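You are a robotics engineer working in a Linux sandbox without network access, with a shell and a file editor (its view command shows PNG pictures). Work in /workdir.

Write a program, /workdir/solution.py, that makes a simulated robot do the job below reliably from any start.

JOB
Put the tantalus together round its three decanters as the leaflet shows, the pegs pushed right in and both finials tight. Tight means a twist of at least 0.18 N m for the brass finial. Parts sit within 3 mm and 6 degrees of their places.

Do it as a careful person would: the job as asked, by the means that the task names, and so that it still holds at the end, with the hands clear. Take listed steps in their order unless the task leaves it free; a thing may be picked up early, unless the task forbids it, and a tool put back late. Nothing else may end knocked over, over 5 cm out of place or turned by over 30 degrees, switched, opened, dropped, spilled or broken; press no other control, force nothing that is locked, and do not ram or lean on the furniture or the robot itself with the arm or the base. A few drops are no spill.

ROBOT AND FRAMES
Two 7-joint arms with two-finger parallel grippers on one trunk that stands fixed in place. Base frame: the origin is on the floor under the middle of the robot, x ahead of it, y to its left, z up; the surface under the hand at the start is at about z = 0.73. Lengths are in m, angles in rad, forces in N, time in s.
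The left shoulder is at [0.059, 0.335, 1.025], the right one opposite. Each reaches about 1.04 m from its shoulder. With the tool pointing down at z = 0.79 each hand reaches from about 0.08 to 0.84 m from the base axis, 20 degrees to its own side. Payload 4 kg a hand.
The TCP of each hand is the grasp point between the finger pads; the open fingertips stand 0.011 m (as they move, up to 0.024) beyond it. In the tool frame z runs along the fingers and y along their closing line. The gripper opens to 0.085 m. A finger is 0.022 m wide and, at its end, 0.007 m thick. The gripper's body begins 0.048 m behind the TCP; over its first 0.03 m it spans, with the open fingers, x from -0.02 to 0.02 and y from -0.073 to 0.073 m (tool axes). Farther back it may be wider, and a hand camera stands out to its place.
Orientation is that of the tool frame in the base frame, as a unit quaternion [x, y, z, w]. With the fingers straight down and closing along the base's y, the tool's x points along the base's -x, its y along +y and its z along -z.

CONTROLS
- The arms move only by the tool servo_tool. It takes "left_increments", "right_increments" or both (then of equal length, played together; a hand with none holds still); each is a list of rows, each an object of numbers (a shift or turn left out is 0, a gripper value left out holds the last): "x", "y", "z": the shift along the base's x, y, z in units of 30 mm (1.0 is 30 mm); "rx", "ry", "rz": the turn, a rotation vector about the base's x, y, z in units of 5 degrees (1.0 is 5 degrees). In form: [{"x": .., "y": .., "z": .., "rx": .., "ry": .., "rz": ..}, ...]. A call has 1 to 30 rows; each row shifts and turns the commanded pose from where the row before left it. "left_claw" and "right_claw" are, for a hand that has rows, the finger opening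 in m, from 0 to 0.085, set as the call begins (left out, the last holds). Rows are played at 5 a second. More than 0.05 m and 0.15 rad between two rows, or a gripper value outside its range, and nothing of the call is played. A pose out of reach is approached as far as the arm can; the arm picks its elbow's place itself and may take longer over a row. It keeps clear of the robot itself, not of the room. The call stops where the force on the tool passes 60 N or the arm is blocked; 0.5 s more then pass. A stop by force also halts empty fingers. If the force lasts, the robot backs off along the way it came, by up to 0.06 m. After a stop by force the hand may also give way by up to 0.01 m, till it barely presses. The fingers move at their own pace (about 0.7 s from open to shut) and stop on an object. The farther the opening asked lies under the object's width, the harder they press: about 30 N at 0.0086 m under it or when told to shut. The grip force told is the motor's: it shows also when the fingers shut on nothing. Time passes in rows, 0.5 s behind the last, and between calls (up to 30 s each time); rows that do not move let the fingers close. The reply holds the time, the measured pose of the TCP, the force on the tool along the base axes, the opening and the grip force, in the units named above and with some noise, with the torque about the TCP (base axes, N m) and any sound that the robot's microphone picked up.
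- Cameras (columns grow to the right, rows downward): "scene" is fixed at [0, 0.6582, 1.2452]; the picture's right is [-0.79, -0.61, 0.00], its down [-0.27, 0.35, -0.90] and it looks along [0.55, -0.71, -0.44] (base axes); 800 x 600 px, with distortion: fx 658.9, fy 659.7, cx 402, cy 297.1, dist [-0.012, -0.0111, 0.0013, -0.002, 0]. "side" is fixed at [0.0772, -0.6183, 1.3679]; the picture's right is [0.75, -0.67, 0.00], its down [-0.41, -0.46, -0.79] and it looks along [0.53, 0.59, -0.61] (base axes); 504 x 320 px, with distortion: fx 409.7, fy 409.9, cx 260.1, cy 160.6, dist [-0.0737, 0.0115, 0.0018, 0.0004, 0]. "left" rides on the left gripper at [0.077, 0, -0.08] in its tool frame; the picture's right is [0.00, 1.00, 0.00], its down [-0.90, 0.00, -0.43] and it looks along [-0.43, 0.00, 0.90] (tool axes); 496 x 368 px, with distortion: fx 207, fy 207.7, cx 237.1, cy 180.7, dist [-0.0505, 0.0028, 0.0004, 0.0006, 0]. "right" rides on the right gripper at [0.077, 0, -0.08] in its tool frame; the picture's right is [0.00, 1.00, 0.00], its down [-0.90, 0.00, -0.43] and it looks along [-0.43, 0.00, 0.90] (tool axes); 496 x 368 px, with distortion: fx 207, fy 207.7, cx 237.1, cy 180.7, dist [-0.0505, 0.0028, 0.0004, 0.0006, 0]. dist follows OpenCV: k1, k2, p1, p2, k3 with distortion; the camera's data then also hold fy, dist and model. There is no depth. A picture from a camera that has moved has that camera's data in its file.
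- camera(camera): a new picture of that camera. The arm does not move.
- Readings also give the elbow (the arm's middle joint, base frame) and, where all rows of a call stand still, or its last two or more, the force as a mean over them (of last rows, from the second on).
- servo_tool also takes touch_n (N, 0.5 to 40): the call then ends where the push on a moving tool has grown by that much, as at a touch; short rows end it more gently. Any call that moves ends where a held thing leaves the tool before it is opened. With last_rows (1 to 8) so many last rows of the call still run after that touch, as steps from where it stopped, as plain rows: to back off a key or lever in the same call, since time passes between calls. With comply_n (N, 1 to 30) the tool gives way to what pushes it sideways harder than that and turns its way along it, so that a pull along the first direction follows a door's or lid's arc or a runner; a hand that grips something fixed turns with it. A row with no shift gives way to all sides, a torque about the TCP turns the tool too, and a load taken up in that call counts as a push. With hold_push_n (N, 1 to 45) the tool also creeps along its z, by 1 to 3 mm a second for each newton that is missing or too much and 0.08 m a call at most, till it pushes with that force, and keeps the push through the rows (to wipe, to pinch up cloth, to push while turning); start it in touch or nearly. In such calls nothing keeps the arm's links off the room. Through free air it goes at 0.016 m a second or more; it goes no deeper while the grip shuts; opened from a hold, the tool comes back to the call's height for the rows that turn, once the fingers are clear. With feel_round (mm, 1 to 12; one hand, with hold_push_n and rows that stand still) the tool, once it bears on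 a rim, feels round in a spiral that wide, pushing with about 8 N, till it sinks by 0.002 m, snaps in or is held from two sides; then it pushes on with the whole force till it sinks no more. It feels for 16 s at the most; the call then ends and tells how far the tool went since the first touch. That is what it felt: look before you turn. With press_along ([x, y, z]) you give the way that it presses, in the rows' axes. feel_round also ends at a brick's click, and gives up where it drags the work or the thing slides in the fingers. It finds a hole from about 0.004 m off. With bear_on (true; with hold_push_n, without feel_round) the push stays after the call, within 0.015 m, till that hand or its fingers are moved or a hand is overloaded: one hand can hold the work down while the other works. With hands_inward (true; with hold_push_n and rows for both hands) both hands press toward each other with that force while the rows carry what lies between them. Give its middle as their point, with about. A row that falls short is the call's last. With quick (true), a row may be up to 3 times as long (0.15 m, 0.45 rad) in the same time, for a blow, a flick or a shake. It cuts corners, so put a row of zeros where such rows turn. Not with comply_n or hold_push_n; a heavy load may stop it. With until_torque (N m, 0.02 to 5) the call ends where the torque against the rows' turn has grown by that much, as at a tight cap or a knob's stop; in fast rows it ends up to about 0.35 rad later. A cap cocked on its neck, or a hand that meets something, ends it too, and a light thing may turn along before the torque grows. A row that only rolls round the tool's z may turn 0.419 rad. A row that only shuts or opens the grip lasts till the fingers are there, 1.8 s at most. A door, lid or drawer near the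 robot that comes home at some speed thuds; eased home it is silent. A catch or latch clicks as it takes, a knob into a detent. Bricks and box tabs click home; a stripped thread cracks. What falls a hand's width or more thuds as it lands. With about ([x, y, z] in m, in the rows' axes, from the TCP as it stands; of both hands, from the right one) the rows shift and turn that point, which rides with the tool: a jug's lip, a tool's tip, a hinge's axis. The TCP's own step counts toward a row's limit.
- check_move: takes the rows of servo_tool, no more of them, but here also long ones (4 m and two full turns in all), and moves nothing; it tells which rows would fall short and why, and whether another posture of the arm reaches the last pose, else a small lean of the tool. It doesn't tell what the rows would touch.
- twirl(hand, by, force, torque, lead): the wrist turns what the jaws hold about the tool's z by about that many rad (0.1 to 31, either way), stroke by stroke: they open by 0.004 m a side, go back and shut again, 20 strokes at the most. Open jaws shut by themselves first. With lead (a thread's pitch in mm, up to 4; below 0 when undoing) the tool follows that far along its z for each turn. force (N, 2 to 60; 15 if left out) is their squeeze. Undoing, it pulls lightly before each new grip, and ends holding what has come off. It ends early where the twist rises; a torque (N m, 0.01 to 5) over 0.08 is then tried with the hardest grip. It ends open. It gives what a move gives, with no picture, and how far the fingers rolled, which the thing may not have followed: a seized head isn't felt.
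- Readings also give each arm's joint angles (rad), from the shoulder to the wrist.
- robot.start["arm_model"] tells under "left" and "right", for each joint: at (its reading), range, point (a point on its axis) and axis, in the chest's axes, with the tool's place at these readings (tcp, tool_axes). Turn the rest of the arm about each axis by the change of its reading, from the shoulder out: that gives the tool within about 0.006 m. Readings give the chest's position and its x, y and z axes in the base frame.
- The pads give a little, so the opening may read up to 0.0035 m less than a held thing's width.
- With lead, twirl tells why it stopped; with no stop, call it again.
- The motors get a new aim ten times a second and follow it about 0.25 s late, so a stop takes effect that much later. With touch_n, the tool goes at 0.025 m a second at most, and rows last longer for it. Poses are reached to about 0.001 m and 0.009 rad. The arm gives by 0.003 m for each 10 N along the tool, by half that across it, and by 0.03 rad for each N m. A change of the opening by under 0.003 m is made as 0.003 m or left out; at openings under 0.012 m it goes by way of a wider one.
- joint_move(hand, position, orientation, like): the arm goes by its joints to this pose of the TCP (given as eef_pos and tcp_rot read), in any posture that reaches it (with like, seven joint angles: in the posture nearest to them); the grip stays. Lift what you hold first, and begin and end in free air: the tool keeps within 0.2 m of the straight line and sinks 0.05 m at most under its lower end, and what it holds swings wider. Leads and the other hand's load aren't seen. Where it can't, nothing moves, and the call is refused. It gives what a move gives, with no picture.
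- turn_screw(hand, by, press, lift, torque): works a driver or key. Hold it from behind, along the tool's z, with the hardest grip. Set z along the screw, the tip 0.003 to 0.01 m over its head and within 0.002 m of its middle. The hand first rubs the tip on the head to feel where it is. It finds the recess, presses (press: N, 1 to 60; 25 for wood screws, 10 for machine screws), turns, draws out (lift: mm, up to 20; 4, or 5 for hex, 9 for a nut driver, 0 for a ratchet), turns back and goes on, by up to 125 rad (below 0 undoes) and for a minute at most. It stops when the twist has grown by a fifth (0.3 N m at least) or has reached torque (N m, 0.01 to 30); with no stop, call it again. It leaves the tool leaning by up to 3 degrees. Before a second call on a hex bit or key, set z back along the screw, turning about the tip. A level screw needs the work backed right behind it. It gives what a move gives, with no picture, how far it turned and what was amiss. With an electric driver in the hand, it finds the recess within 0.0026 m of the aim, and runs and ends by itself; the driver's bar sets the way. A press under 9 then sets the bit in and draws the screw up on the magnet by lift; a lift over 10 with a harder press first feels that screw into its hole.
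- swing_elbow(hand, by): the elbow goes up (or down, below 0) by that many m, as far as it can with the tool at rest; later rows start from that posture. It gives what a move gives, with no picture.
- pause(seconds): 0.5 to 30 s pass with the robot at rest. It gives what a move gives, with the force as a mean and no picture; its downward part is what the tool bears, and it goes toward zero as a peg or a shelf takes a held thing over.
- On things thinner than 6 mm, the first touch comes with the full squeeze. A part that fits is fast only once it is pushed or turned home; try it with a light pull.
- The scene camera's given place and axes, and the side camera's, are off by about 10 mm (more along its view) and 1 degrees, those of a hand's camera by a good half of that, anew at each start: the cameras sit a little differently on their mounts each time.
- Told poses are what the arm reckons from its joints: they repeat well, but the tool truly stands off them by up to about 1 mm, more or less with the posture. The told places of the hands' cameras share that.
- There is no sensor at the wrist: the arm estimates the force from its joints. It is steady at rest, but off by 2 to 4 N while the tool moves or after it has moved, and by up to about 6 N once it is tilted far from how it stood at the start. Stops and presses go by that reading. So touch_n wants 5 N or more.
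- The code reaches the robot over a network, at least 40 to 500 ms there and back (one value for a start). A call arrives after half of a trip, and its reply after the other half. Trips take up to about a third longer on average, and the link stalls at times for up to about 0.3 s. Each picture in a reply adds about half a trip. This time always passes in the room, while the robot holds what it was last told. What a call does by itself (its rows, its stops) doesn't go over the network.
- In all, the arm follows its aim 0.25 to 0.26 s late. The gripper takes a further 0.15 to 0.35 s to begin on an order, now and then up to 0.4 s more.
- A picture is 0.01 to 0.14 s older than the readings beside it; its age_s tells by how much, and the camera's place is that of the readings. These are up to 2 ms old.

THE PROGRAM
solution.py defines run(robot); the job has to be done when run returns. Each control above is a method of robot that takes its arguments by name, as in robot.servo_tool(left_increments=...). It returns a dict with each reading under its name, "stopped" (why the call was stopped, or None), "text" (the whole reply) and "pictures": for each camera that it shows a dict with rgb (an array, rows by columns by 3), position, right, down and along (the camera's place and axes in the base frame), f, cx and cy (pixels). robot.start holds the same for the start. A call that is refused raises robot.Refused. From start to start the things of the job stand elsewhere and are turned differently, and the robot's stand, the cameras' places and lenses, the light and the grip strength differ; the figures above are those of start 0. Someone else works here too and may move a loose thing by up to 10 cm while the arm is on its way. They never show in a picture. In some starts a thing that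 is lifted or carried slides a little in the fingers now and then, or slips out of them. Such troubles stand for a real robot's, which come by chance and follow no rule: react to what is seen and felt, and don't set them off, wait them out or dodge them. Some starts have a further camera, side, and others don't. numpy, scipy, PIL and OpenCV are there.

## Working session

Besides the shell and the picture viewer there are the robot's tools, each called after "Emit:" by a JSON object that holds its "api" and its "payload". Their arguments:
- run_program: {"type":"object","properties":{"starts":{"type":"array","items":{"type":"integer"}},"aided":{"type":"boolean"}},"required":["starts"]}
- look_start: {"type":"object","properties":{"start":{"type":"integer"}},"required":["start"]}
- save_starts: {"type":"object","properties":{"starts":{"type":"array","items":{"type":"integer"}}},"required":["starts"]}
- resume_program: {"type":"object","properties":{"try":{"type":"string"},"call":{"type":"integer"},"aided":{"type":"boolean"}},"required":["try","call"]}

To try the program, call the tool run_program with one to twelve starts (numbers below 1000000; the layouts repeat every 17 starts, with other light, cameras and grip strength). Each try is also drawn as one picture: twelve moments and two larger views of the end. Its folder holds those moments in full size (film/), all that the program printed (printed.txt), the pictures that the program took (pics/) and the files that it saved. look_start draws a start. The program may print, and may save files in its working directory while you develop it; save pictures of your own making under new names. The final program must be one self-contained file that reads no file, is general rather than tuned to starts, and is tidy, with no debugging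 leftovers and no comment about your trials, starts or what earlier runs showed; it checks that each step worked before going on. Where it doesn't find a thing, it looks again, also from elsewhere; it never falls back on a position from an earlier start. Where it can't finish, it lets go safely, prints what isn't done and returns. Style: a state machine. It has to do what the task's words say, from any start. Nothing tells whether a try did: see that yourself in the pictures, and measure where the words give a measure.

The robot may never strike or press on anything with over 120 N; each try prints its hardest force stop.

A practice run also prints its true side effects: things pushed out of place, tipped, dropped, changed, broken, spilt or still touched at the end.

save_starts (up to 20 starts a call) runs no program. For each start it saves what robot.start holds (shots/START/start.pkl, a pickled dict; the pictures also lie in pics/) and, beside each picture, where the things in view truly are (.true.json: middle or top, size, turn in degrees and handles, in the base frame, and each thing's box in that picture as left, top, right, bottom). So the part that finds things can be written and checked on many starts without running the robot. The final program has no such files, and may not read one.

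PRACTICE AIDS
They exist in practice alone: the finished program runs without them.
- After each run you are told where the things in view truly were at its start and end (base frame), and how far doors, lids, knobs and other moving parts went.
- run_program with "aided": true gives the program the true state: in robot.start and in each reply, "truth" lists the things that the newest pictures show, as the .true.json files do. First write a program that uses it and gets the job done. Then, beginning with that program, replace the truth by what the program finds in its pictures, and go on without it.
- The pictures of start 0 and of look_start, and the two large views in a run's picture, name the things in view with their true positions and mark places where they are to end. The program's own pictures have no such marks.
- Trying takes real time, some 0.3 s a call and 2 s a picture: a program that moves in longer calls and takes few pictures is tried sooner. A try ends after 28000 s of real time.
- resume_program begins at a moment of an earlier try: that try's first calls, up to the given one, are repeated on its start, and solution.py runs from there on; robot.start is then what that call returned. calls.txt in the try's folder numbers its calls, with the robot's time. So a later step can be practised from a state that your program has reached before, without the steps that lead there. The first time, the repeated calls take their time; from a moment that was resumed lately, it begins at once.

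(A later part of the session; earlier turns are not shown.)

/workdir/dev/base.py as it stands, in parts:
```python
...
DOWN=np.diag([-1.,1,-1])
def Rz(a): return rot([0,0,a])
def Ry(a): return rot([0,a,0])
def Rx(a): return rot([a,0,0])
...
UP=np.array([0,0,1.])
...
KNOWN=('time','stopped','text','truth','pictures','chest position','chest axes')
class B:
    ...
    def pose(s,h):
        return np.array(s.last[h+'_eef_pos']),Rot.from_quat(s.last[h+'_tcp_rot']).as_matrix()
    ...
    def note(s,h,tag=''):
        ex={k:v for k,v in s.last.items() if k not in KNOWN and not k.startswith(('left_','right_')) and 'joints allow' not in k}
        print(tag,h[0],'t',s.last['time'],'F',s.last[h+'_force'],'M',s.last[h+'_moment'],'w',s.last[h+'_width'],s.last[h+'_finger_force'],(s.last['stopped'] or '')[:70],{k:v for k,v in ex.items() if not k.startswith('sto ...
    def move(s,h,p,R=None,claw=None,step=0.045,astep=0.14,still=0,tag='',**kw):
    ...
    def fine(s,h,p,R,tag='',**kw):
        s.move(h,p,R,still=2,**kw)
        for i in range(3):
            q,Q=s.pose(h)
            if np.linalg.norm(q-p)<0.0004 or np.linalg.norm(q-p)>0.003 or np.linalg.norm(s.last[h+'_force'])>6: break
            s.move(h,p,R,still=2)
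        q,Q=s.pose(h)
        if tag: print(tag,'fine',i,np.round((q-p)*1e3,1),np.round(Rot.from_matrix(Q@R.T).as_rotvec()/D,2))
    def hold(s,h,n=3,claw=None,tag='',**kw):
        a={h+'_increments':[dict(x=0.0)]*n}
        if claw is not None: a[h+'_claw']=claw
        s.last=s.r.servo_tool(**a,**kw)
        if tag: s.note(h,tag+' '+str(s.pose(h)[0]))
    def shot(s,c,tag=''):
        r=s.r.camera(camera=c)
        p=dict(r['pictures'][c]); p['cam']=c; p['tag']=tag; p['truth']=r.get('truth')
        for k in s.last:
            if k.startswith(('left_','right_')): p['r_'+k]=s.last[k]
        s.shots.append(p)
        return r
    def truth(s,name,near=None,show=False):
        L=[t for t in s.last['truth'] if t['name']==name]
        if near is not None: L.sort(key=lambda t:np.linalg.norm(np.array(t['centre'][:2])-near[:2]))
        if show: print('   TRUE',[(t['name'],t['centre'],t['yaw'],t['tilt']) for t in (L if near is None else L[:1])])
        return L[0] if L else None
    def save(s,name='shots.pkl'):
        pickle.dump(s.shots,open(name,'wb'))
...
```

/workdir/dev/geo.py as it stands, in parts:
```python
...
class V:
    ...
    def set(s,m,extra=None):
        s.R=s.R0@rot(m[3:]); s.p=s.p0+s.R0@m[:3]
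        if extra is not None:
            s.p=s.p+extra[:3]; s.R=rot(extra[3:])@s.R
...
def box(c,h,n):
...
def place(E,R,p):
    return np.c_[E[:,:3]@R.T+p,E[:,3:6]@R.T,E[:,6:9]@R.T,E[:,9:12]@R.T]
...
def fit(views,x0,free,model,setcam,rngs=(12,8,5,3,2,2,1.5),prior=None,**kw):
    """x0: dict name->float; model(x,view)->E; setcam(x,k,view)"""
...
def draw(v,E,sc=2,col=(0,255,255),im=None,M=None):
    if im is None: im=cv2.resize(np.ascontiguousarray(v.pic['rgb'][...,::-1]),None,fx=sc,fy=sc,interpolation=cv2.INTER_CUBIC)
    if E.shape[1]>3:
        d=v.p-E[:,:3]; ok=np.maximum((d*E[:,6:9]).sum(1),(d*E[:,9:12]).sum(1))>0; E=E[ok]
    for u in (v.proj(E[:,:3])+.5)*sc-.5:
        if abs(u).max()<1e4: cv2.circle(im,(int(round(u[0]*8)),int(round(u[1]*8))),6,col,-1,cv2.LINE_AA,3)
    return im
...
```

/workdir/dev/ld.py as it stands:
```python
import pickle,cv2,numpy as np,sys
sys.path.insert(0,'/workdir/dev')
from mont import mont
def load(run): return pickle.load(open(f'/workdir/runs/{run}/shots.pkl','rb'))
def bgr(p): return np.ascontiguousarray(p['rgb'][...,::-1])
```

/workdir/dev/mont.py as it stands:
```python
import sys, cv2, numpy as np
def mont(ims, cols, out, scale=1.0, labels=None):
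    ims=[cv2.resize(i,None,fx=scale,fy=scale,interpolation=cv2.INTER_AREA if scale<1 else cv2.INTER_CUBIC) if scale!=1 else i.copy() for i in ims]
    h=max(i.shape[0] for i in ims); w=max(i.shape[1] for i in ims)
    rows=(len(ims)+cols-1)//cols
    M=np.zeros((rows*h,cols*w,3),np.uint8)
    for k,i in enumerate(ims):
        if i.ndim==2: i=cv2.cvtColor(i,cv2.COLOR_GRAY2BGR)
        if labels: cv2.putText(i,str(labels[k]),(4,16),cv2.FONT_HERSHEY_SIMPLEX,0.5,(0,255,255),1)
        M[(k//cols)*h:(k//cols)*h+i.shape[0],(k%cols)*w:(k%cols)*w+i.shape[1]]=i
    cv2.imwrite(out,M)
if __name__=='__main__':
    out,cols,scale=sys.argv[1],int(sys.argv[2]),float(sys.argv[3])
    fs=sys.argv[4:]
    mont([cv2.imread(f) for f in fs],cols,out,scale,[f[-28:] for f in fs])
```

View /workdir/view/a.png

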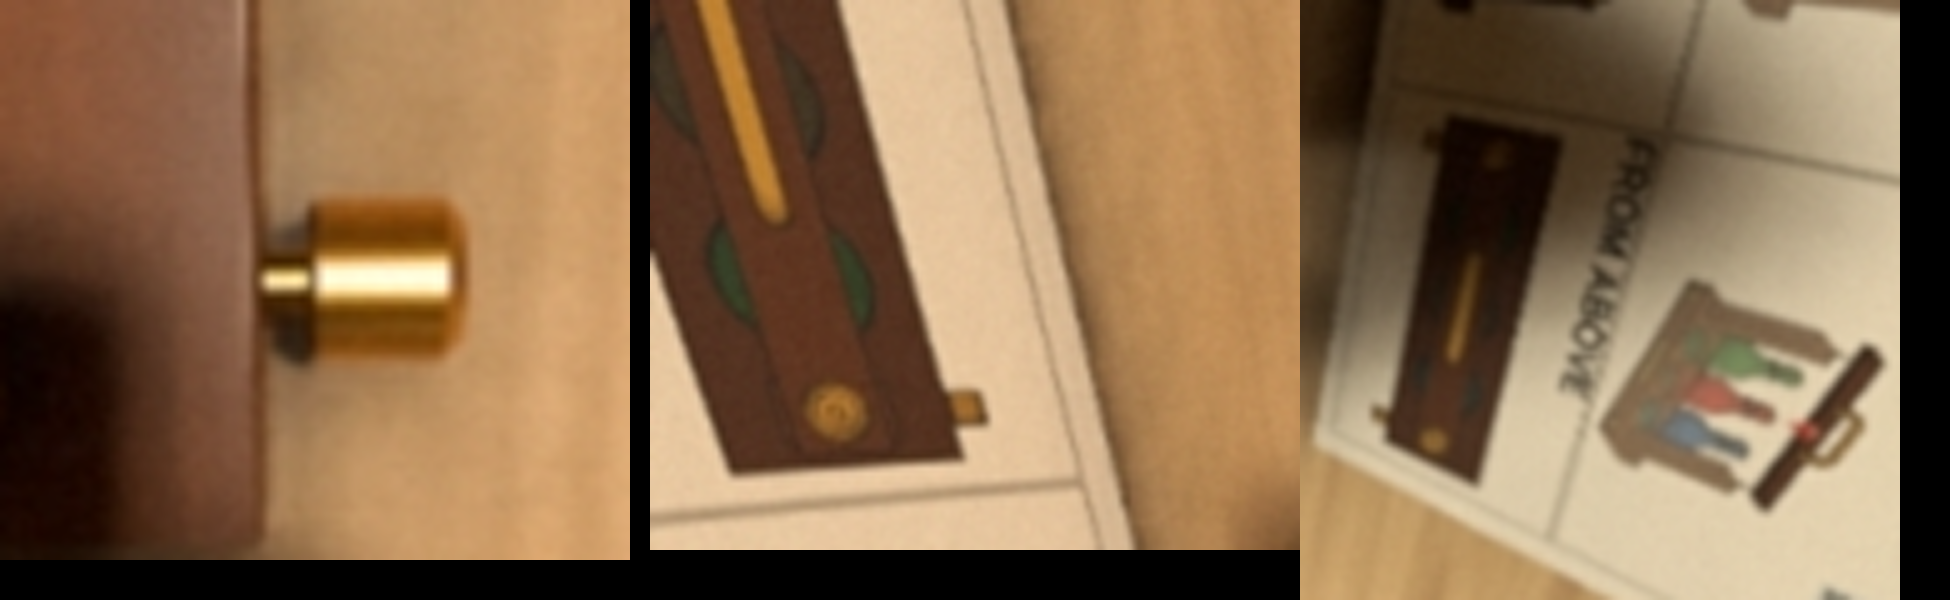

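```bash
cd /workdir
python3 - <<'E'
L=open('/workdir/runs/011_start0/calls.txt').read().split('\n')
print([l for l in L if l and 415<float(l.split()[1])<430])
E
cat > dev/x11.py <<'E'
def run(robot):
    b=B(robot)
    try: go(b)
    finally: b.save()
def plinth(b):
    P=[t for t in b.last['truth'] if t['name']=='end post']; P.sort(key=lambda t:-t['centre'][1])
    t=b.truth('tantalus plinth',None,False); d=np.array(P[1]['centre'])-P[0]['centre']
    yaw=0.5*(np.arctan2(d[1],d[0])+t['yaw']*D)
    return np.r_[t['centre'][:2],0.73],Rz(yaw)
def rel(b,name,near=None):
    PL,RP=plinth(b); t=b.truth(name,near); print(' REL',np.round(RP.T@(t['centre']-PL)*1e3,1),t['yaw'],t['tilt'])
def mv(b,*a,**k):
    b.move(*a,**k)
    if b.last['stopped']: raise SystemExit
def go(b):
    h='left'; p,R=b.pose(h)
    for i in range(8):
        b.last=b.r.servo_tool(left_increments=[dict(z=-0.002/0.03)]*2+[dict(x=0.0)]*2)
        print(round((b.pose(h)[0][2]-p[2])*1e3,1),b.last['left_force'],[v for k,v in b.last.items() if 'sound' in k or 'heard' in k],end=''); rel(b,'green stopper')
        if b.last['left_force'][2]>20: break
    b.last=b.r.servo_tool(left_increments=[dict(z=b.last['left_force'][2]*0.0002/0.03)]+[dict(x=0.0)]*2)
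    b.hold(h,4,claw=0.045); b.shot(h,'st seated'); mv(b,h,p+UP*0.08,R); b.shot(h,'st seated'); rel(b,'green stopper')
    mv(b,h,[0.4,0.35,1.03],DOWN)
    h='right'; R=Rz(-90*D)@DOWN; c=np.array(b.truth('locking bar')['centre']); g=np.r_[c[:2],0.79]
    mv(b,h,g+UP*0.2,R,claw=0.04); mv(b,h,g+UP*0.06,R); b.fine(h,g,R); b.hold(h,5,claw=0.0)
    mv(b,h,g+UP*0.235,R); PL,RP=plinth(b); t=PL+UP*(0.197+0.06)
    mv(b,h,t+UP*0.038,R); b.fine(h,t+UP*0.028,R)
    b.move(h,t-UP*0.004,R,touch_n=7,step=0.003,tag='seat'); rel(b,'locking bar'); b.hold(h,4,claw=0.04); mv(b,h,t+UP*0.05,R); b.shot(h,'bar seated'); rel(b,'locking bar')
    R=Rz(-90*D)@DOWN; c=np.array(b.truth('brass finial',np.array([0.45,-0.3]))['centre']); g=np.r_[c[:2],0.7545]
    mv(b,h,[0.45,-0.3,1.03],R,claw=0.045); mv(b,h,g+UP*0.05,R); b.shot(h,'fin'); b.fine(h,g,R); b.hold(h,5,claw=0.0); b.shot(h,'fin in'); mv(b,h,g+UP*0.25,R)
    P=b.truth('end post',np.array([0.55,-0.2])); t=np.r_[P['centre'][:2],0.7545+0.2105]
    mv(b,h,t+UP*0.035,R); b.fine(h,t+UP*0.014,R); b.shot(h,'fin over'); b.shot('scene')
    b.move(h,t-UP*0.002,R,touch_n=6,step=0.002,tag='seat'); rel(b,'brass finial',t)
E
cat dev/base.py dev/x11.py > solution.py
```

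```text
['302 416.2 s servo_tool', '303 417.4 s servo_tool', '304 418.6 s servo_tool', '305 419.8 s servo_tool', '306 420.9 s servo_tool', '307 422.1 s servo_tool', '308 422.2 s camera', '309 424.3 s servo_tool', '310 426.1 s servo_tool', '311 426.1 s camera', '312 427.1 s servo_tool', '313 427.2 s camera']
```

Emit:
{"api": "resume_program", "payload": {"try": "runs/011_start0", "call": 309, "aided": true}}

```text
start 0: the program ran to its end; ended at 487 s after 43 calls; force stops 0; side effects: tan finial is still touched; picture: runs/012_start0/film.png
truly, at the start (base frame, m): tantalus plinth middle [0.528, -0.004, 0.747], turned -93.0 degrees; green decanter middle [0.776, 0.291, 0.797], turned 141.0 degrees; green stopper middle [0.478, 0.292, 0.756], turned -23.0 degrees; red decanter middle [0.447, 0.221, 0.797], turned 5.0 degrees; red stopper middle [0.435, 0.129, 0.756], turned 125.0 degrees; blue decanter middle [0.587, 0.226, 0.797], turned 90.0 degrees; blue stopper middle [0.38, 0.078, 0.756], turned 15.0 degrees; locking bar middle [0.679, -0.031, 0.759], turned -90.0 degrees; end post middle [0.481, -0.217, 0.753], turned 81.0 degrees; brass peg middle [0.385, 0.018, 0.746], turned 90.0 degrees; end post middle [0.597, -0.295, 0.753], turned 86.0 degrees; brass peg middle [0.385, -0.038, 0.746], turned 90.0 degrees; brass finial middle [0.336, -0.087, 0.743], turned -168.0 degrees; brass finial middle [0.397, -0.115, 0.743], turned -85.0 degrees
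truly, at the end (base frame, m): tantalus plinth middle [0.556, -0.066, 0.747], turned -90.0 degrees; green decanter middle [0.776, 0.291, 0.797], turned 141.0 degrees; green stopper middle [0.557, 0.006, 0.893], turned -113.0 degrees; red decanter middle [0.557, 0.006, 0.817], turned 5.0 degrees; red stopper middle [0.33, -0.219, 0.756], turned 124.0 degrees; blue decanter middle [0.587, 0.226, 0.797], turned 90.0 degrees; blue stopper middle [0.587, 0.136, 0.743], turned -134.0 degrees; locking bar middle [0.556, -0.066, 0.952], turned -90.0 degrees; end post middle [0.556, 0.062, 0.842], turned 90.0 degrees; brass peg middle [0.532, 0.061, 0.749], turned 91.0 degrees; end post middle [0.557, -0.194, 0.843], turned 90.0 degrees; brass peg middle [0.532, -0.194, 0.749], turned 90.0 degrees; brass finial middle [0.38, -0.3, 0.743], turned -167.0 degrees; brass finial middle [0.556, -0.194, 0.956], turned -83.0 degrees; tantalus leaflet middle [0.816, 0.007, 0.863], turned -89.0 degrees
0.0 [1.2, 0.5, 4.1] [] REL [-72.   1. 176.] -113.0 0
-0.8 [-0.6, 2.4, 10.5] [] REL [-72.   1. 175.] -113.0 0
-2.8 [-2.5, 2.4, 13.4] [] REL [-72.   1. 173.] -113.0 0
-5.3 [-0.7, 1.5, 14.0] [] REL [-72.   1. 171.] -113.0 0
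-9.5 [-1.9, 2.1, 15.4] [] REL [-72.   1. 167.] -113.0 0
-13.2 [-1.8, 1.9, 14.9] [] REL [-72.   1. 163.] -113.0 0
-13.2 [-2.9, 3.0, 20.9] [] REL [-72.   1. 163.] -113.0 0
 err [ -0.6   0.4 -10.4] [-0.24  0.24  0.  ] l t 439.5 F [0.5, 1.8, 0.2] M [-0.39, -0.05, -0.08] w 0.0451 0.0  
 REL [-72.   1. 163.] -113.0 0
seat err [-0.5  0.3  0. ] [ 0.24 -0.08 -0.32] r t 464.1 F [-0.2, -1.0, -1.3] M [0.37, 0.07, 0.08] w 0.0115 30.1  
 REL [  0.   0. 222.] -90.0 0
 REL [  0.   0. 222.] -90.0 0
seat err [0.4 0.3 4.7] [ 0.   -0.32 -0.  ] r t 487.1 F [0.7, -1.1, 0.0] M [0.27, 0.26, 0.0] w 0.0256 29.9 stopped in row 9 (right hand): the force on the tool changed by as muc 
 REL [128.   -0.2 226. ] -83.0 0
```

```bash
cd /workdir
tail -1 runs/012_start0/calls.txt
python3 - <<'E'
s=open('/workdir/dev/x11.py').read()
s=s[:s.index('def go(b):')]+'''def go(b):
    h='right'; t=b.pose(h)[0]
    for i in range(5):
        b.last=b.r.twirl(hand=h,by=6.28,force=15,torque=0.25,lead=1.5)
        ex={k:v for k,v in b.last.items() if k not in KNOWN and not k.startswith(('left_','right_')) and 'left joints' not in k}
        print(b.last['time'],np.round((b.pose(h)[0]-t)*1e3,1),b.last['right_force'],b.last['right_width'],b.last['stopped'],ex); rel(b,'brass finial',t)
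        if 'twist' in str(ex): break
    b.shot('scene')
    open('text.txt','w').write(b.last['text'])
'''
open('/workdir/dev/x12.py','w').write(s)
E
cat dev/base.py dev/x12.py > solution.py
```

```text
352 487.1 s servo_tool
```

Emit:
{"api": "resume_program", "payload": {"try": "runs/012_start0", "call": 352, "aided": true}}

```text
start 0: the program ran to its end; ended at 641 s after 6 calls; force stops 0; side effects: none; picture: runs/013_start0/film.png
truly, at the start (base frame, m): tantalus plinth middle [0.528, -0.004, 0.747], turned -93.0 degrees; green decanter middle [0.776, 0.291, 0.797], turned 141.0 degrees; green stopper middle [0.478, 0.292, 0.756], turned -23.0 degrees; red decanter middle [0.447, 0.221, 0.797], turned 5.0 degrees; red stopper middle [0.435, 0.129, 0.756], turned 125.0 degrees; blue decanter middle [0.587, 0.226, 0.797], turned 90.0 degrees; blue stopper middle [0.38, 0.078, 0.756], turned 15.0 degrees; locking bar middle [0.679, -0.031, 0.759], turned -90.0 degrees; end post middle [0.481, -0.217, 0.753], turned 81.0 degrees; brass peg middle [0.385, 0.018, 0.746], turned 90.0 degrees; end post middle [0.597, -0.295, 0.753], turned 86.0 degrees; brass peg middle [0.385, -0.038, 0.746], turned 90.0 degrees; brass finial middle [0.336, -0.087, 0.743], turned -168.0 degrees; brass finial middle [0.397, -0.115, 0.743], turned -85.0 degrees
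truly, at the end (base frame, m): tantalus plinth middle [0.556, -0.066, 0.747], turned -90.0 degrees; green decanter middle [0.776, 0.291, 0.797], turned 141.0 degrees; green stopper middle [0.557, 0.006, 0.893], turned -113.0 degrees; red decanter middle [0.557, 0.006, 0.817], turned 5.0 degrees; red stopper middle [0.33, -0.219, 0.756], turned 124.0 degrees; blue decanter middle [0.587, 0.226, 0.797], turned 90.0 degrees; blue stopper middle [0.587, 0.136, 0.743], turned -134.0 degrees; locking bar middle [0.556, -0.067, 0.952], turned -90.0 degrees; end post middle [0.556, 0.061, 0.843], turned 90.0 degrees; brass peg middle [0.532, 0.061, 0.749], turned 90.0 degrees; end post middle [0.556, -0.194, 0.842], turned 89.0 degrees; brass peg middle [0.531, -0.194, 0.749], turned 89.0 degrees; brass finial middle [0.38, -0.3, 0.743], turned -167.0 degrees; brass finial middle [0.556, -0.194, 0.951], turned -75.0 degrees; tantalus leaflet middle [0.816, 0.007, 0.863], turned -89.0 degrees
509.9 [-0.9  0.9 -1.1] [2.0, 0.5, -1.0] 0.0389 None {'fingers rolled': 6.283, 'strokes': 3}
 REL [128.  -0. 225.] -82.0 0
542.6 [-1.3  0.6 -1.9] [0.8, 0.2, -2.3] 0.0384 None {'fingers rolled': 6.283, 'strokes': 4}
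 REL [128.  -0. 224.] -81.0 0
575.3 [-1.2  1.  -3.1] [0.5, -0.1, 0.8] 0.0384 None {'fingers rolled': 6.283, 'strokes': 4}
 REL [128.  -0. 223.] -76.0 0
608.0 [-0.4  1.  -4.4] [-0.9, -0.2, 0.8] 0.0384 None {'fingers rolled': 6.283, 'strokes': 4}
 REL [128.  -0. 222.] -75.0 0
640.8 [ 0.3  0.6 -4.8] [0.8, 0.3, 0.5] 0.0384 None {'fingers rolled': 6.283, 'strokes': 4}
 REL [128.  -0. 221.] -75.0 0
```

```bash
cd /workdir && cat runs/013_start0/text.txt | head -30; tail -2 runs/013_start0/calls.txt
python3 - <<'E'
s=open('/workdir/dev/x11.py').read()
s=s[:s.index('def go(b):')]+'''def go(b):
    h='right'; t=b.pose(h)[0]; print(b.last['right_joint angles'])
    for i in range(2):
        b.last=b.r.twirl(hand=h,by=12.0,force=15,torque=0.25,lead=1.0)
        ex={k:v for k,v in b.last.items() if k not in KNOWN and not k.startswith(('left_','right_')) and 'left joints' not in k}
        print(b.last['time'],np.round((b.pose(h)[0]-t)*1e3,1),b.last['right_force'],b.last['right_width'],b.last['stopped'],ex); rel(b,'brass finial',t)
    b.hold(h,5,claw=0.0,tag='shut')
    for i in range(2):
        b.last=b.r.servo_tool(right_increments=[dict(rz=-0.3)]*6+[dict(x=0.0)]*3,until_torque=0.2); b.note(h); rel(b,'brass finial',t)
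        if b.last['stopped']: break
    b.hold(h,5,claw=0.04)
'''
open('/workdir/dev/x12.py','w').write(s)
E
cat dev/base.py dev/x12.py > solution.py
```

```text
time: 640.8
left_eef_pos: [0.4007, 0.3499, 1.0289]
left_tcp_rot: [-0.002, 1.0, -0.001, 0.002]
left_force: [0.0, 0.8, 0.2]
left_mean force: [0.04, 0.83, 0.16]
left_moment: [-0.08, -0.09, 0.02]
left_width: 0.0451
left_finger_force: 0.0
left_joint angles: [-1.108, 0.414, -1.433, 1.78, 0.424, 1.319, 2.717]
left_elbow: [0.1229, 0.481, 1.413]
right_eef_pos: [0.5566, -0.1932, 0.9628]
right_tcp_rot: [0.711, -0.703, -0.006, 0.01]
right_force: [0.8, 0.3, 0.5]
right_mean force: [0.86, 0.45, 0.51]
right_moment: [-0.03, 0.19, 0.13]
right_width: 0.0384
right_finger_force: 0.0
right_joint angles: [0.469, 0.578, 0.349, 1.36, -0.197, 1.262, -1.67]
right_elbow: [0.2689, -0.2298, 1.3761]
chest position: [0.0001, 0.0, 1.0249]
chest axes: [[1.0, 0.0, 0.0], [0.0, 1.0, 0.0], [0.0, 0.0, 1.0]]
fingers rolled: 6.283
strokes: 4357 640.8 s twirl
358 640.9 s camera
```

Emit:
{"api": "resume_program", "payload": {"try": "runs/013_start0", "call": 357, "aided": true}}

```text
start 0: the program ran to its end; ended at 699 s after 5 calls; force stops 0; side effects: none; picture: runs/014_start0/film.png
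truly, at the start (base frame, m): tantalus plinth middle [0.528, -0.004, 0.747], turned -93.0 degrees; green decanter middle [0.776, 0.291, 0.797], turned 141.0 degrees; green stopper middle [0.478, 0.292, 0.756], turned -23.0 degrees; red decanter middle [0.447, 0.221, 0.797], turned 5.0 degrees; red stopper middle [0.435, 0.129, 0.756], turned 125.0 degrees; blue decanter middle [0.587, 0.226, 0.797], turned 90.0 degrees; blue stopper middle [0.38, 0.078, 0.756], turned 15.0 degrees; locking bar middle [0.679, -0.031, 0.759], turned -90.0 degrees; end post middle [0.481, -0.217, 0.753], turned 81.0 degrees; brass peg middle [0.385, 0.018, 0.746], turned 90.0 degrees; end post middle [0.597, -0.295, 0.753], turned 86.0 degrees; brass peg middle [0.385, -0.038, 0.746], turned 90.0 degrees; brass finial middle [0.336, -0.087, 0.743], turned -168.0 degrees; brass finial middle [0.397, -0.115, 0.743], turned -85.0 degrees
truly, at the end (base frame, m): tantalus plinth middle [0.556, -0.066, 0.747], turned -90.0 degrees; green decanter middle [0.776, 0.291, 0.797], turned 141.0 degrees; green stopper middle [0.557, 0.006, 0.893], turned -113.0 degrees; red decanter middle [0.557, 0.006, 0.817], turned 5.0 degrees; red stopper middle [0.33, -0.219, 0.756], turned 124.0 degrees; blue decanter middle [0.587, 0.226, 0.797], turned 90.0 degrees; blue stopper middle [0.587, 0.136, 0.743], turned -134.0 degrees; locking bar middle [0.556, -0.067, 0.952], turned -90.0 degrees; end post middle [0.555, 0.061, 0.842], turned 90.0 degrees; brass peg middle [0.531, 0.061, 0.749], turned 90.0 degrees; end post middle [0.556, -0.194, 0.842], turned 89.0 degrees; brass peg middle [0.531, -0.194, 0.749], turned 89.0 degrees; brass finial middle [0.38, -0.3, 0.743], turned -167.0 degrees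; brass finial middle [0.556, -0.194, 0.95], turned -102.0 degrees; tantalus leaflet middle [0.816, 0.007, 0.863], turned -89.0 degrees
[0.469, 0.578, 0.349, 1.36, -0.197, 1.262, -1.67]
682.1 [-0.5 -0.4 -0.5] [-0.4, 0.0, -0.6] 0.0384 the twist at the wrist rose to the torque asked for {'fingers rolled': 6.283, 'strokes': 5}
 REL [129.   -0.3 220. ] -102.0 0
694.0 [-0.4 -0.3 -0.7] [-0.3, 0.3, -0.5] 0.0384 the twist at the wrist rose to the torque asked for {'fingers rolled': 0.035, 'strokes': 2}
 REL [128.   -0.3 220. ] -102.0 0
shut [ 0.5561 -0.1937  0.9623] r t 696.0 F [-0.2, 0.3, -0.5] M [0.35, 0.06, -0.03] w 0.0256 29.4  
 r t 696.9 F [-0.6, 1.0, -0.6] M [-0.01, 0.01, 0.12] w 0.0256 30.3 stopped in row 2 (right hand): the torque grew by the amount asked; th 
 REL [128.   -0.3 220. ] -102.0 0
```

```bash
cd /workdir
python3 - <<'E'
s=open('/workdir/dev/x11.py').read()
s=s[:s.index('def go(b):')]+'''def step(b,T,C,n=3):
    a={}
    for h,(p,R) in T.items():
        p0,R0=b.pose(h); d=np.r_[(np.array(p)-p0),Rot.from_matrix(R@R0.T).as_rotvec()]; C[h]=C[h]+d
        a[h+'_increments']=[dict(zip(('x','y','z','rx','ry','rz'),map(float,np.r_[d[:3]/0.03,d[3:]/(5*D)]/n)))]*n+[dict(x=0.0)]*2
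    b.last=b.r.servo_tool(**a)
    ex={k:v for k,v in b.last.items() if k not in KNOWN and not k.startswith(('left_','right_')) and 'joints allow' not in k}
    print(*[f"{np.round((b.pose(h)[0]-T[h][0])*1e3,1)}{b.last[h+'_force']}" for h in T],'D',round((b.pose('right')[0]-b.pose('left')[0])[0]*1e3,1),b.last['stopped'] or '',ex or '',end='')
def go(b):
    h='right'; PL,RP=plinth(b); Y=RP@Rz(90*D); e=Y[:,0]
    Rr=Y@Rx(35*D)@Rz(-165*D)@DOWN
    if (Rr[:,1]*np.sign(-Rr[2,1]))@e<0: Rr=Y@Rx(35*D)@Rz(-195*D)@DOWN
    pr=PL+RP@[-0.128,0.0475+0.0135,0.016]-Rr[:,2]*0.021
    mv(b,h,[0.6,-0.15,1.0],Rz(-100*D)@DOWN,claw=0.0); mv(b,h,pr+e*0.02+UP*0.22,Rr); mv(b,h,pr+e*0.02,Rr); b.fine(h,pr,Rr)
    h='left'; Rl=Y@Ry(-20*D)@DOWN; pl=PL+RP@[-0.128,-0.068-0.0185-0.002,0.0368]
    mv(b,h,pl-e*0.02+UP*0.22,Rl,claw=0.0); mv(b,h,pl-e*0.02,Rl); b.fine(h,pl,Rl); b.shot(h,'push')
    C={'left':np.zeros(6),'right':np.zeros(6)}; p0={h:b.pose(h)[0] for h in C}
    for i in range(14):
        gap=(b.pose('right')[0]-b.pose('left')[0])@e-0.006
        step(b,{'left':(pl+e*((pr-pl)@e-gap),Rl),'right':(pr,Rr)},C); rel(b,'brass peg',pl)
        if b.last['left_force'][0]<-48 or b.last['stopped']: break
    b.shot('scene'); print(b.last['right_moment'],b.last['left_moment'])
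    a={}
    for h in C:
        d=-C[h]; d[:3]+=b.pose(h)[0]-p0[h]
        a[h+'_increments']=[dict(zip(('x','y','z','rx','ry','rz'),map(float,np.r_[d[:3]/0.03,d[3:]/(5*D)]/6)))]*6+[dict(x=0.0)]*2
    b.last=b.r.servo_tool(**a); print(b.last['right_force'],b.last['left_force']); rel(b,'brass peg',pl)
'''
open('/workdir/dev/x13.py','w').write(s)
E
cat dev/base.py dev/x13.py > solution.py
```

```text
(no output)
```

Emit:
{"api": "resume_program", "payload": {"try": "runs/010_start0", "call": 260, "aided": true}}

```text
start 0: the program ran to its end; ended at 410 s after 27 calls; force stops 0; side effects: none; picture: runs/015_start0/film.png
truly, at the start (base frame, m): tantalus plinth middle [0.528, -0.004, 0.747], turned -93.0 degrees; green decanter middle [0.776, 0.291, 0.797], turned 141.0 degrees; green stopper middle [0.478, 0.292, 0.756], turned -23.0 degrees; red decanter middle [0.447, 0.221, 0.797], turned 5.0 degrees; red stopper middle [0.435, 0.129, 0.756], turned 125.0 degrees; blue decanter middle [0.587, 0.226, 0.797], turned 90.0 degrees; blue stopper middle [0.38, 0.078, 0.756], turned 15.0 degrees; locking bar middle [0.679, -0.031, 0.759], turned -90.0 degrees; end post middle [0.481, -0.217, 0.753], turned 81.0 degrees; brass peg middle [0.385, 0.018, 0.746], turned 90.0 degrees; end post middle [0.597, -0.295, 0.753], turned 86.0 degrees; brass peg middle [0.385, -0.038, 0.746], turned 90.0 degrees; brass finial middle [0.336, -0.087, 0.743], turned -168.0 degrees; brass finial middle [0.397, -0.115, 0.743], turned -85.0 degrees
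truly, at the end (base frame, m): tantalus plinth middle [0.561, -0.067, 0.747], turned -90.0 degrees; green decanter middle [0.776, 0.291, 0.797], turned 141.0 degrees; green stopper middle [0.478, 0.292, 0.756], turned -23.0 degrees; red decanter middle [0.447, 0.221, 0.797], turned 5.0 degrees; red stopper middle [0.33, -0.219, 0.756], turned 124.0 degrees; blue decanter middle [0.587, 0.226, 0.797], turned 90.0 degrees; blue stopper middle [0.587, 0.136, 0.743], turned -134.0 degrees; locking bar middle [0.598, -0.43, 0.759], turned -90.0 degrees; end post middle [0.562, 0.061, 0.842], turned 90.0 degrees; brass peg middle [0.542, 0.061, 0.749], turned 90.0 degrees; end post middle [0.561, -0.195, 0.842], turned 90.0 degrees; brass peg middle [0.536, -0.195, 0.749], turned 89.0 degrees; brass finial middle [0.38, -0.3, 0.743], turned -167.0 degrees; brass finial middle [0.45, -0.3, 0.743], turned -84.0 degrees; tantalus leaflet middle [0.816, 0.007, 0.863], turned -89.0 degrees
[-2.1 -0.2 -0.4][-4.0, 0.9, 0.2] [ 0.6 -0.1 -0.5][2.3, -1.0, -1.0] D 146.1   REL [-126.9  -23.5   19. ] 90.0 90
[-2.3 -0.3 -0.7][-8.7, 2.0, 0.8] [ 2.7 -1.  -0.1][5.7, -0.5, -2.8] D 145.1   REL [-127.6  -24.4   19. ] 90.0 90
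[-2.4 -0.3 -0.8][-12.7, 1.1, 0.3] [ 3.2 -1.2 -0. ][9.4, -0.1, -4.1] D 144.7   REL [-127.6  -24.4   19. ] 90.0 91
[-0.9 -0.1 -0.6][-12.7, 0.3, -1.0] [ 1.5 -1.1 -0. ][10.9, 0.3, -4.3] D 141.1   REL [-127.7  -20.1   19. ] 90.0 90
[-2.3  0.  -0.4][-15.9, 1.9, 1.8] [ 3.  -1.6 -0.1][13.6, -1.3, -4.8] D 140.4   REL [-127.6  -20.4   19. ] 89.0 90
[-2.4  0.  -0.7][-20.1, 2.8, 0.9] [ 3.5 -1.8  1.6][18.3, -2.3, -3.8] D 140.3   REL [-127.7  -19.4   19. ] 89.0 91
[-2.4 -0.3 -0.6][-25.0, 4.7, 3.0] [ 3.4 -1.9  0.9][22.1, -3.4, -3.5] D 140.1   REL [-127.7  -19.4   19. ] 89.0 91
[-2.5 -0.2 -0.5][-28.3, 4.8, 4.7] [ 3.7 -1.6  0.2][25.6, -4.6, -3.2] D 140.3   REL [-127.6  -19.6   19. ] 89.0 91
[-2.5  0.  -0.7][-33.0, 3.9, 2.9] [ 3.3 -1.4  1.1][29.0, -4.8, -3.2] D 140.1   REL [-127.7  -19.4   19. ] 89.0 91
[-2.4  0.2 -0.5][-36.1, 4.2, 2.6] [ 3.4 -1.2  0.2][33.0, -4.7, -3.2] D 139.9   REL [-127.6  -20.4   19. ] 89.0 91
[-2.5 -0.3 -0.9][-40.5, 4.4, 1.6] [3.6 0.4 2.3][36.8, -3.0, -2.4] D 140.0   REL [-128.   -20.2   20. ] 90.0 92
[-2.4 -0.5 -0.9][-44.3, 4.9, 2.0] [3.5 0.5 1.7][40.6, -2.4, -2.1] D 139.9   REL [-127.  -20.   19.] 90.0 92
[-3.8  0.  -0.9][-2.6, 0.4, -1.1] [ 3.8  0.8 -0. ][0.6, 1.6, -0.4] D 141.5 stopped in row 5 (right hand): the arm was blocked (hand on something outside); the commanded pose is now the measured one {'stops so far': 1, 'stopped in row 5 (right hand)': 'the arm was blocked (hand on something outside); the commanded pose is now the measured one'} REL [-128.  -20.   19.] 90.0 91
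[0.06, -0.25, 0.05] [-0.13, -0.07, -0.05]
[-1.1, 0.5, 1.5] [-0.3, 1.2, 0.2]
 REL [-128.   -19.2   19. ] 90.0 91
```

```bash
cd /workdir
for r in 011 012 013 014 015; do d=$(ls -d runs/${r}_*); echo $d $(stat -c '%w' $d | cut -c12-19) $(stat -c '%y' $d/film.png | cut -c12-19); done
python3 - <<'E'
import pickle,json,glob,numpy as np,cv2,sys
sys.path.insert(0,'dev')
from mont import mont
for i in range(17):
    s=pickle.load(open(f'shots/{i}/start.pkl','rb'))
    T=json.load(open(glob.glob(f'shots/{i}/pics/*scene*.true.json')[0]))
    if i==0: print(T if isinstance(T,list) else T.keys()); print(s['arm_model'])
    print(i,s['chest position'],s['left_eef_pos'],s['right_eef_pos'],s['left_joint angles'],s['right_joint angles'])
ims=[]
for i in range(17):
    s=pickle.load(open(f'shots/{i}/start.pkl','rb')); ims.append(s['pictures']['right']['rgb'][...,::-1].copy())
mont(ims,5,'view/a.png',0.75,list(range(17)))
E
```

```text
runs/011_start0 10:53:20 00:00:00
runs/012_start0 11:00:30 00:00:00
runs/013_start0 11:04:22 00:00:00
runs/014_start0 11:11:36 00:00:00
runs/015_start0 11:20:53 00:00:00
dict_keys(['time_s', 'things'])
{'left': {'at': [-0.1103, 0.27349, -0.67754, 1.51285, 0.17209, 1.41581, 2.56651], 'range': [[-3.05433, 3.05433], [-2.19911, 2.19911], [-3.05433, 3.05433], [0.03491, 2.53073], [-3.05433, 3.05433], [-2.04204, 2.04204], [-3.05433, 3.05433]], 'point': [[0.06, 0.33, -0.1284], [0.0594, 0.3353, 0.0], [0.1152, 0.3479, 0.2026], [0.1684, 0.3488, 0.4062], [0.3379, 0.2314, 0.3751], [0.4256, 0.1743, 0.3587], [0.4254, 0.1741, 0.1913]], 'axis': [[0.0, 0.0, -1.0], [-0.1101, 0.9939, 0.0], [0.2685, 0.0297, 0.9628], [0.5141, 0.8409, -0.1693], [0.8288, -0.5378, -0.1544], [0.5443, 0.8389, -0.0001], [-0.0002, -0.0001, -1.0]], 'slides': [False, False, False, False, False, False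, False], 'tcp': [0.4254, 0.1741, 0.0492], 'tool_axes': [[-1.0, 0.0005, 0.0002], [0.0005, 1.0, -0.0001], [-0.0002, -0.0001, -1.0]]}, 'right': {'at': [-0.0096, 0.36687, -0.71419, 1.42908, 0.23894, 1.43344, 2.43788], 'range': [[-3.05433, 3.05433], [-2.19911, 2.19911], [-3.05433, 3.05433], [0.03491, 2.53073], [-3.05433, 3.05433], [-2.04204, 2.04204], [-3.05433, 3.05433]], 'point': [[0.06, -0.33, -0.1284], [0.0599, -0.3354, 0.0], [0.1353, -0.3425, 0.1964], [0.2069, -0.3383, 0.3943], [0.3605, -0.1998, 0.3673], [0.4404, -0.1318, 0.3529], [0.4403, -0.1315, 0.1854]], 'axis': [[0.0, 0.0, 1.0], [0.0096, 1.0, 0.0], [-0.3586, 0.0034, -0.9335], [-0.6042, 0.7614, 0.2349], [-0.7551, -0.6412, 0.1364], [-0.6472, 0.7623, 0.0004], [-0.0002, -0.0007, 1.0]], 'slides': [False, False, False, False, False, False, False], 'tcp': [0.4403, -0.1314, 0.0434], 'tool_axes': [[-1.0, -0.0003, -0.0002], [-0.0003, 1.0, 0.0007], [0.0002, 0.0007, -1.0]]}}
0 [0.0001, 0.0, 1.0249] [0.4254, 0.1739, 1.0739] [0.4403, -0.1316, 1.0681] [-0.11, 0.274, -0.677, 1.513, 0.173, 1.415, 2.567] [-0.009, 0.367, -0.714, 1.429, 0.239, 1.433, 2.438]
1 [-0.0001, -0.0, 1.0249] [0.4143, 0.1997, 1.0848] [0.4982, -0.217, 1.0113] [-0.065, 0.19, -0.51, 1.546, 0.094, 1.426, 2.691] [-0.342, 0.543, -0.965, 1.487, 0.452, 1.347, 2.487]
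2 [0.0001, 0.0001, 1.0249] [0.535, 0.0941, 1.0105] [0.4584, -0.2921, 1.0194] [0.199, 0.607, -0.49, 1.199, 0.276, 1.4, 2.48] [-0.761, 0.693, -1.506, 1.63, 0.695, 1.484, 2.342]
3 [-0.0001, -0.0, 1.0248] [0.4395, 0.1363, 1.0443] [0.4319, -0.1586, 1.054] [-0.056, 0.387, -0.764, 1.496, 0.269, 1.368, 2.414] [-0.119, 0.333, -0.761, 1.527, 0.232, 1.374, 2.478]
4 [-0.0001, 0.0001, 1.025] [0.4728, 0.2677, 1.0148] [0.5054, -0.1986, 0.9819] [-0.541, 0.483, -1.047, 1.59, 0.429, 1.321, 2.576] [-0.25, 0.571, -0.873, 1.508, 0.447, 1.272, 2.464]
5 [0.0001, 0.0, 1.0247] [0.4237, 0.1789, 1.0741] [0.4335, -0.1526, 1.0813] [-0.173, 0.276, -0.745, 1.524, 0.188, 1.415, 2.559] [-0.082, 0.325, -0.737, 1.442, 0.216, 1.457, 2.489]
6 [0.0001, -0.0002, 1.0248] [0.4856, 0.2433, 1.0407] [0.5062, -0.1981, 0.9882] [-0.072, 0.34, -0.38, 1.489, 0.127, 1.337, 2.82] [-0.248, 0.567, -0.874, 1.492, 0.443, 1.288, 2.47]
7 [0.0001, 0.0001, 1.0248] [0.5347, 0.3201, 0.9812] [0.5006, -0.2136, 0.9816] [-0.595, 0.696, -1.112, 1.468, 0.627, 1.365, 2.59] [-0.29, 0.55, -0.873, 1.543, 0.436, 1.253, 2.494]
8 [0.0, 0.0002, 1.025] [0.4371, 0.1437, 1.0479] [0.515, -0.1738, 1.014] [-0.07, 0.365, -0.752, 1.51, 0.253, 1.365, 2.44] [-0.087, 0.527, -0.691, 1.384, 0.335, 1.349, 2.531]
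9 [-0.0001, 0.0002, 1.025] [0.4965, 0.3831, 1.0173] [0.4526, -0.0792, 1.0643] [0.326, 0.374, 0.642, 1.555, -0.229, 1.292, -2.794] [0.335, 0.401, -0.36, 1.321, 0.14, 1.443, 2.456]
10 [0.0001, 0.0, 1.0249] [0.5501, 0.3012, 0.9895] [0.4403, -0.1318, 1.0566] [-0.483, 0.668, -0.986, 1.395, 0.555, 1.37, 2.632] [0.028, 0.358, -0.648, 1.463, 0.216, 1.393, 2.461]
11 [0.0, 0.0001, 1.0247] [0.5263, 0.2596, 1.0034] [0.5063, -0.1971, 0.999] [-0.342, 0.546, -0.81, 1.438, 0.4, 1.326, 2.649] [-0.244, 0.557, -0.876, 1.468, 0.433, 1.318, 2.477]
12 [0.0, 0.0001, 1.0248] [0.4505, 0.0924, 1.0428] [0.4748, -0.265, 1.0824] [0.248, 0.401, -0.452, 1.407, 0.176, 1.372, 2.442] [-0.607, 0.532, -1.285, 1.412, 0.51, 1.566, 2.503]
13 [-0.0001, -0.0, 1.025] [0.4823, 0.2505, 1.0153] [0.4365, -0.1449, 1.0802] [-0.138, 0.356, -0.449, 1.564, 0.159, 1.258, 2.805] [-0.017, 0.328, -0.67, 1.428, 0.202, 1.456, 2.491]
14 [-0.0001, 0.0002, 1.0249] [0.5219, 0.3486, 1.0244] [0.5357, -0.0888, 0.9915] [0.536, 0.478, 0.915, 1.47, -0.38, 1.379, -2.745] [0.19, 0.632, -0.52, 1.229, 0.305, 1.356, 2.452]
15 [-0.0001, 0.0, 1.0248] [0.4455, 0.1147, 1.0794] [0.5113, -0.3624, 1.0354] [0.197, 0.349, -0.457, 1.363, 0.152, 1.463, 2.496] [0.532, 0.452, 0.942, 1.477, -0.368, 1.398, -2.717]
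16 [0.0, 0.0001, 1.0247] [0.3219, 0.5609, 1.0544] [0.4887, -0.2374, 1.0166] [-0.607, 0.105, 0.133, 1.723, -0.012, 1.316, -2.398] [-0.45, 0.545, -1.072, 1.52, 0.485, 1.365, 2.482]
```

View /workdir/view/a.png

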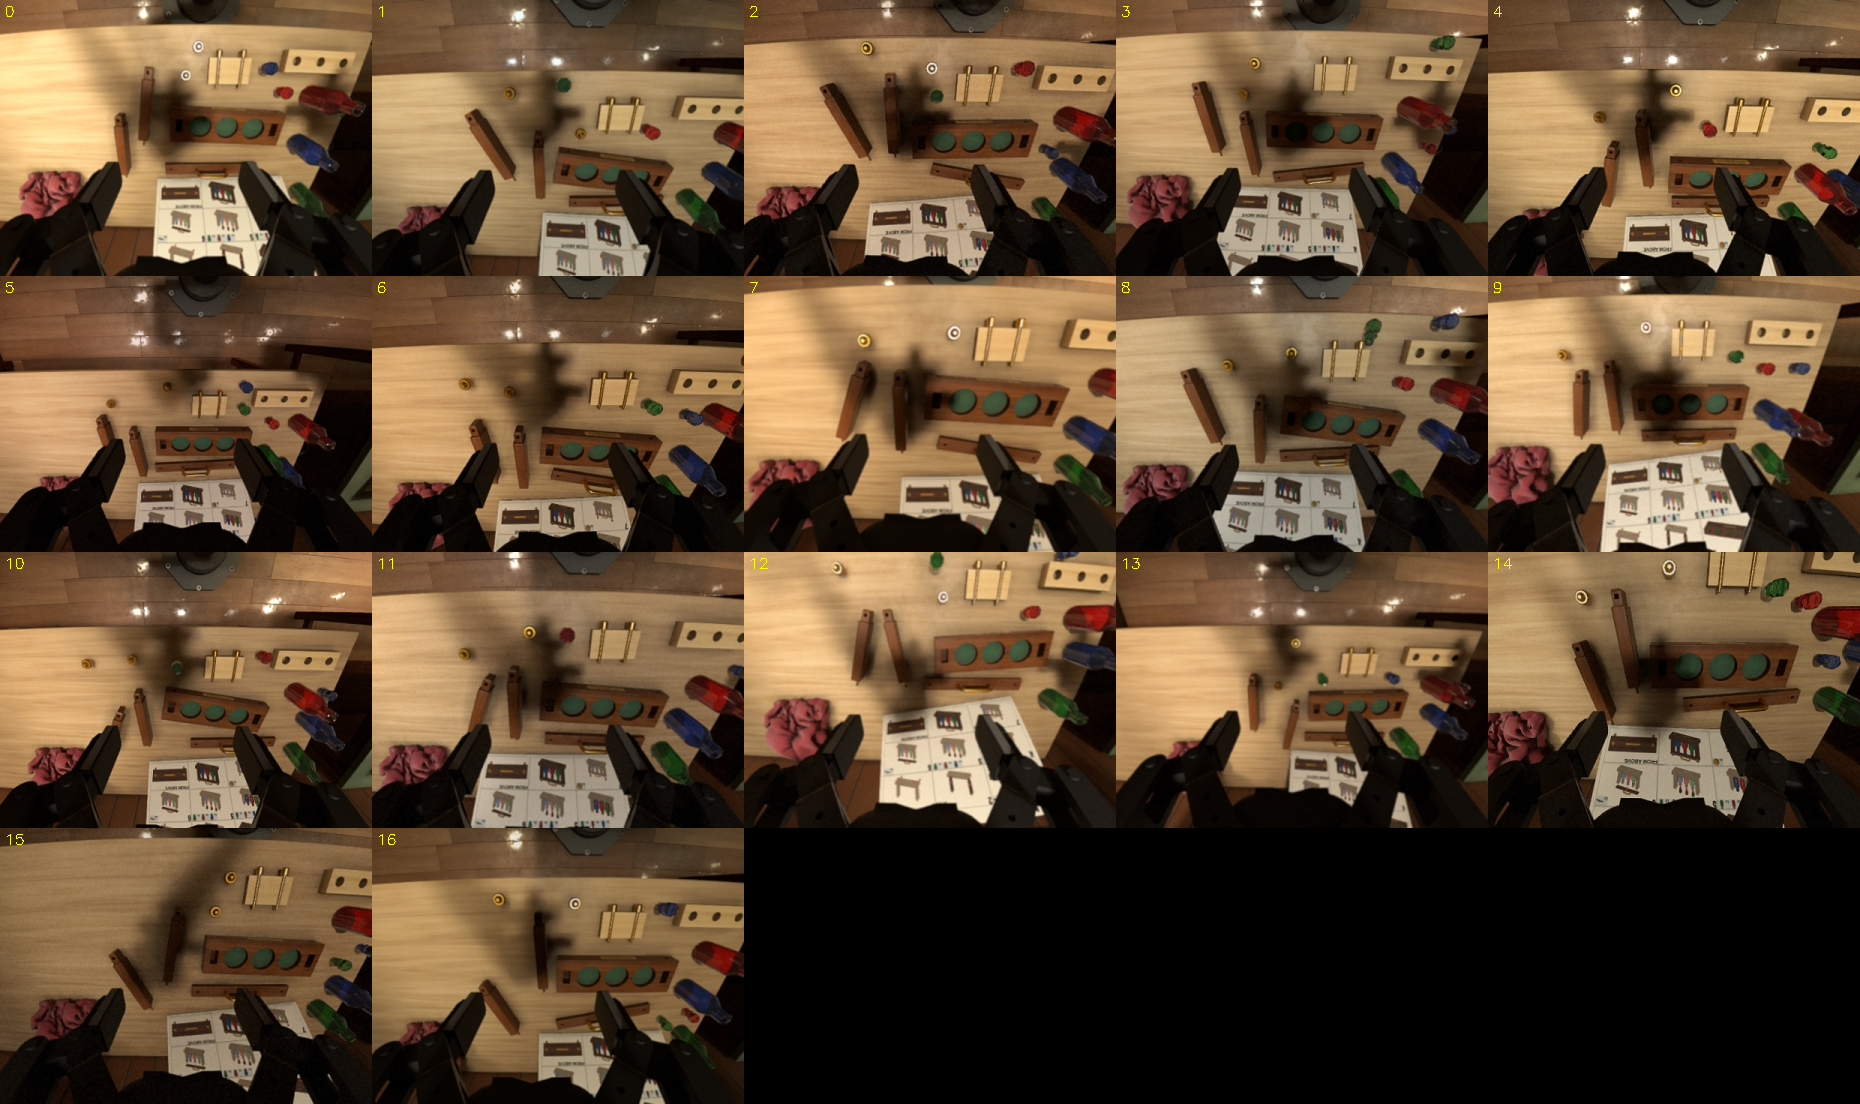

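```bash
mkdir -p /workdir/src && cd /workdir
cat > dev/m3.py <<'E'
import sys; sys.path.insert(0,'/workdir/dev')
from ld import *
from geo import *
import pickle
X=pickle.load(open('/workdir/dev/x_plinth.pkl','rb')); print(X)
m=np.array([-2.24,-2.92,7.61,3.44,4.98,0.37])*1e-3
S=load('011_start0')
def vs(I,S=S):
    o=[V(S[i]) for i in I]
    for v in o: v.set(m)
    return o
# rest and rack
W=vs([0,1,2,7,9,13,15])+vs([1,2],load('008_start0'))
def model(x,v):
    return np.vstack([place(box([0,0,x['rh']/2],[x['ra'],x['rb'],x['rh']/2],[8,10,3]),Rz(x['ry']),[x['rx'],x['ry0'],0.73]),
      place(box([0,0,x['kh']/2],[x['ka'],x['kb'],x['kh']/2],[6,16,4]),Rz(x['ky']),[x['kx'],x['ky0'],0.73])])
x=dict(rh=.013,ra=.028,rb=.046,ry=0,rx=.39,ry0=-.01,kh=.028,ka=.0225,kb=.09,ky=0,kx=.365,ky0=.205)
x,sd,M=fit(W,x,list(x),model,lambda *a:None,rngs=(8,6,4,3,2,2,1.5))
print({k:round(v*1e3,1) for k,v in x.items()})
ims=[draw(v,model(x,v),1) for v in W[:6]]
mont(ims,3,'view/a.png',1.2)
E
python3 dev/m3.py
```

```text
{'x': np.float64(0.5276970919864299), 'y': np.float64(-0.003729325469727257), 'z': np.float64(0.7308330389301423), 'yaw': np.float64(-1.6239843080173852), 'L': np.float64(0.303544348354291), 'W': np.float64(0.09468515163843572), 'H': np.float64(0.032887556933530425), 'pitch': np.float64(0.07184958047739341), 'pr': np.float64(0.030562850411553488), 'mx': np.float64(0.12783921025030706), 'mw': np.float64(0.019698109098893104), 'ml': np.float64(0.0377741731078533), 'hx': np.float64(0.12763473058468172), 'hz': np.float64(0.01904978403028495), 'hw': np.float64(0.007706158937118909), 'nz': np.float64(0.017088606139429332), 'nl': np.float64(0.08995172023237848), 'nh': np.float64(0.016017996264222806), 'm0': np.float64(-0.0022372763722241086), 'm1': np.float64(-0.0029197435226466636),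 'm2': np.float64(0.007610874029790394), 'm3': np.float64(0.0034427922243690373), 'm4': np.float64(0.004984774534141823), 'm5': np.float64(0.00036938049414560545)}
n 543 mad px 0.184 inl 1.0
{'rh': np.float64(17.4), 'ra': np.float64(29.6), 'rb': np.float64(49.8), 'ry': np.float64(-3.1), 'rx': np.float64(387.8), 'ry0': np.float64(-9.8), 'kh': np.float64(25.5), 'ka': np.float64(24.6), 'kb': np.float64(84.6), 'ky': np.float64(-1.2), 'kx': np.float64(362.9), 'ky0': np.float64(205.2)}
```

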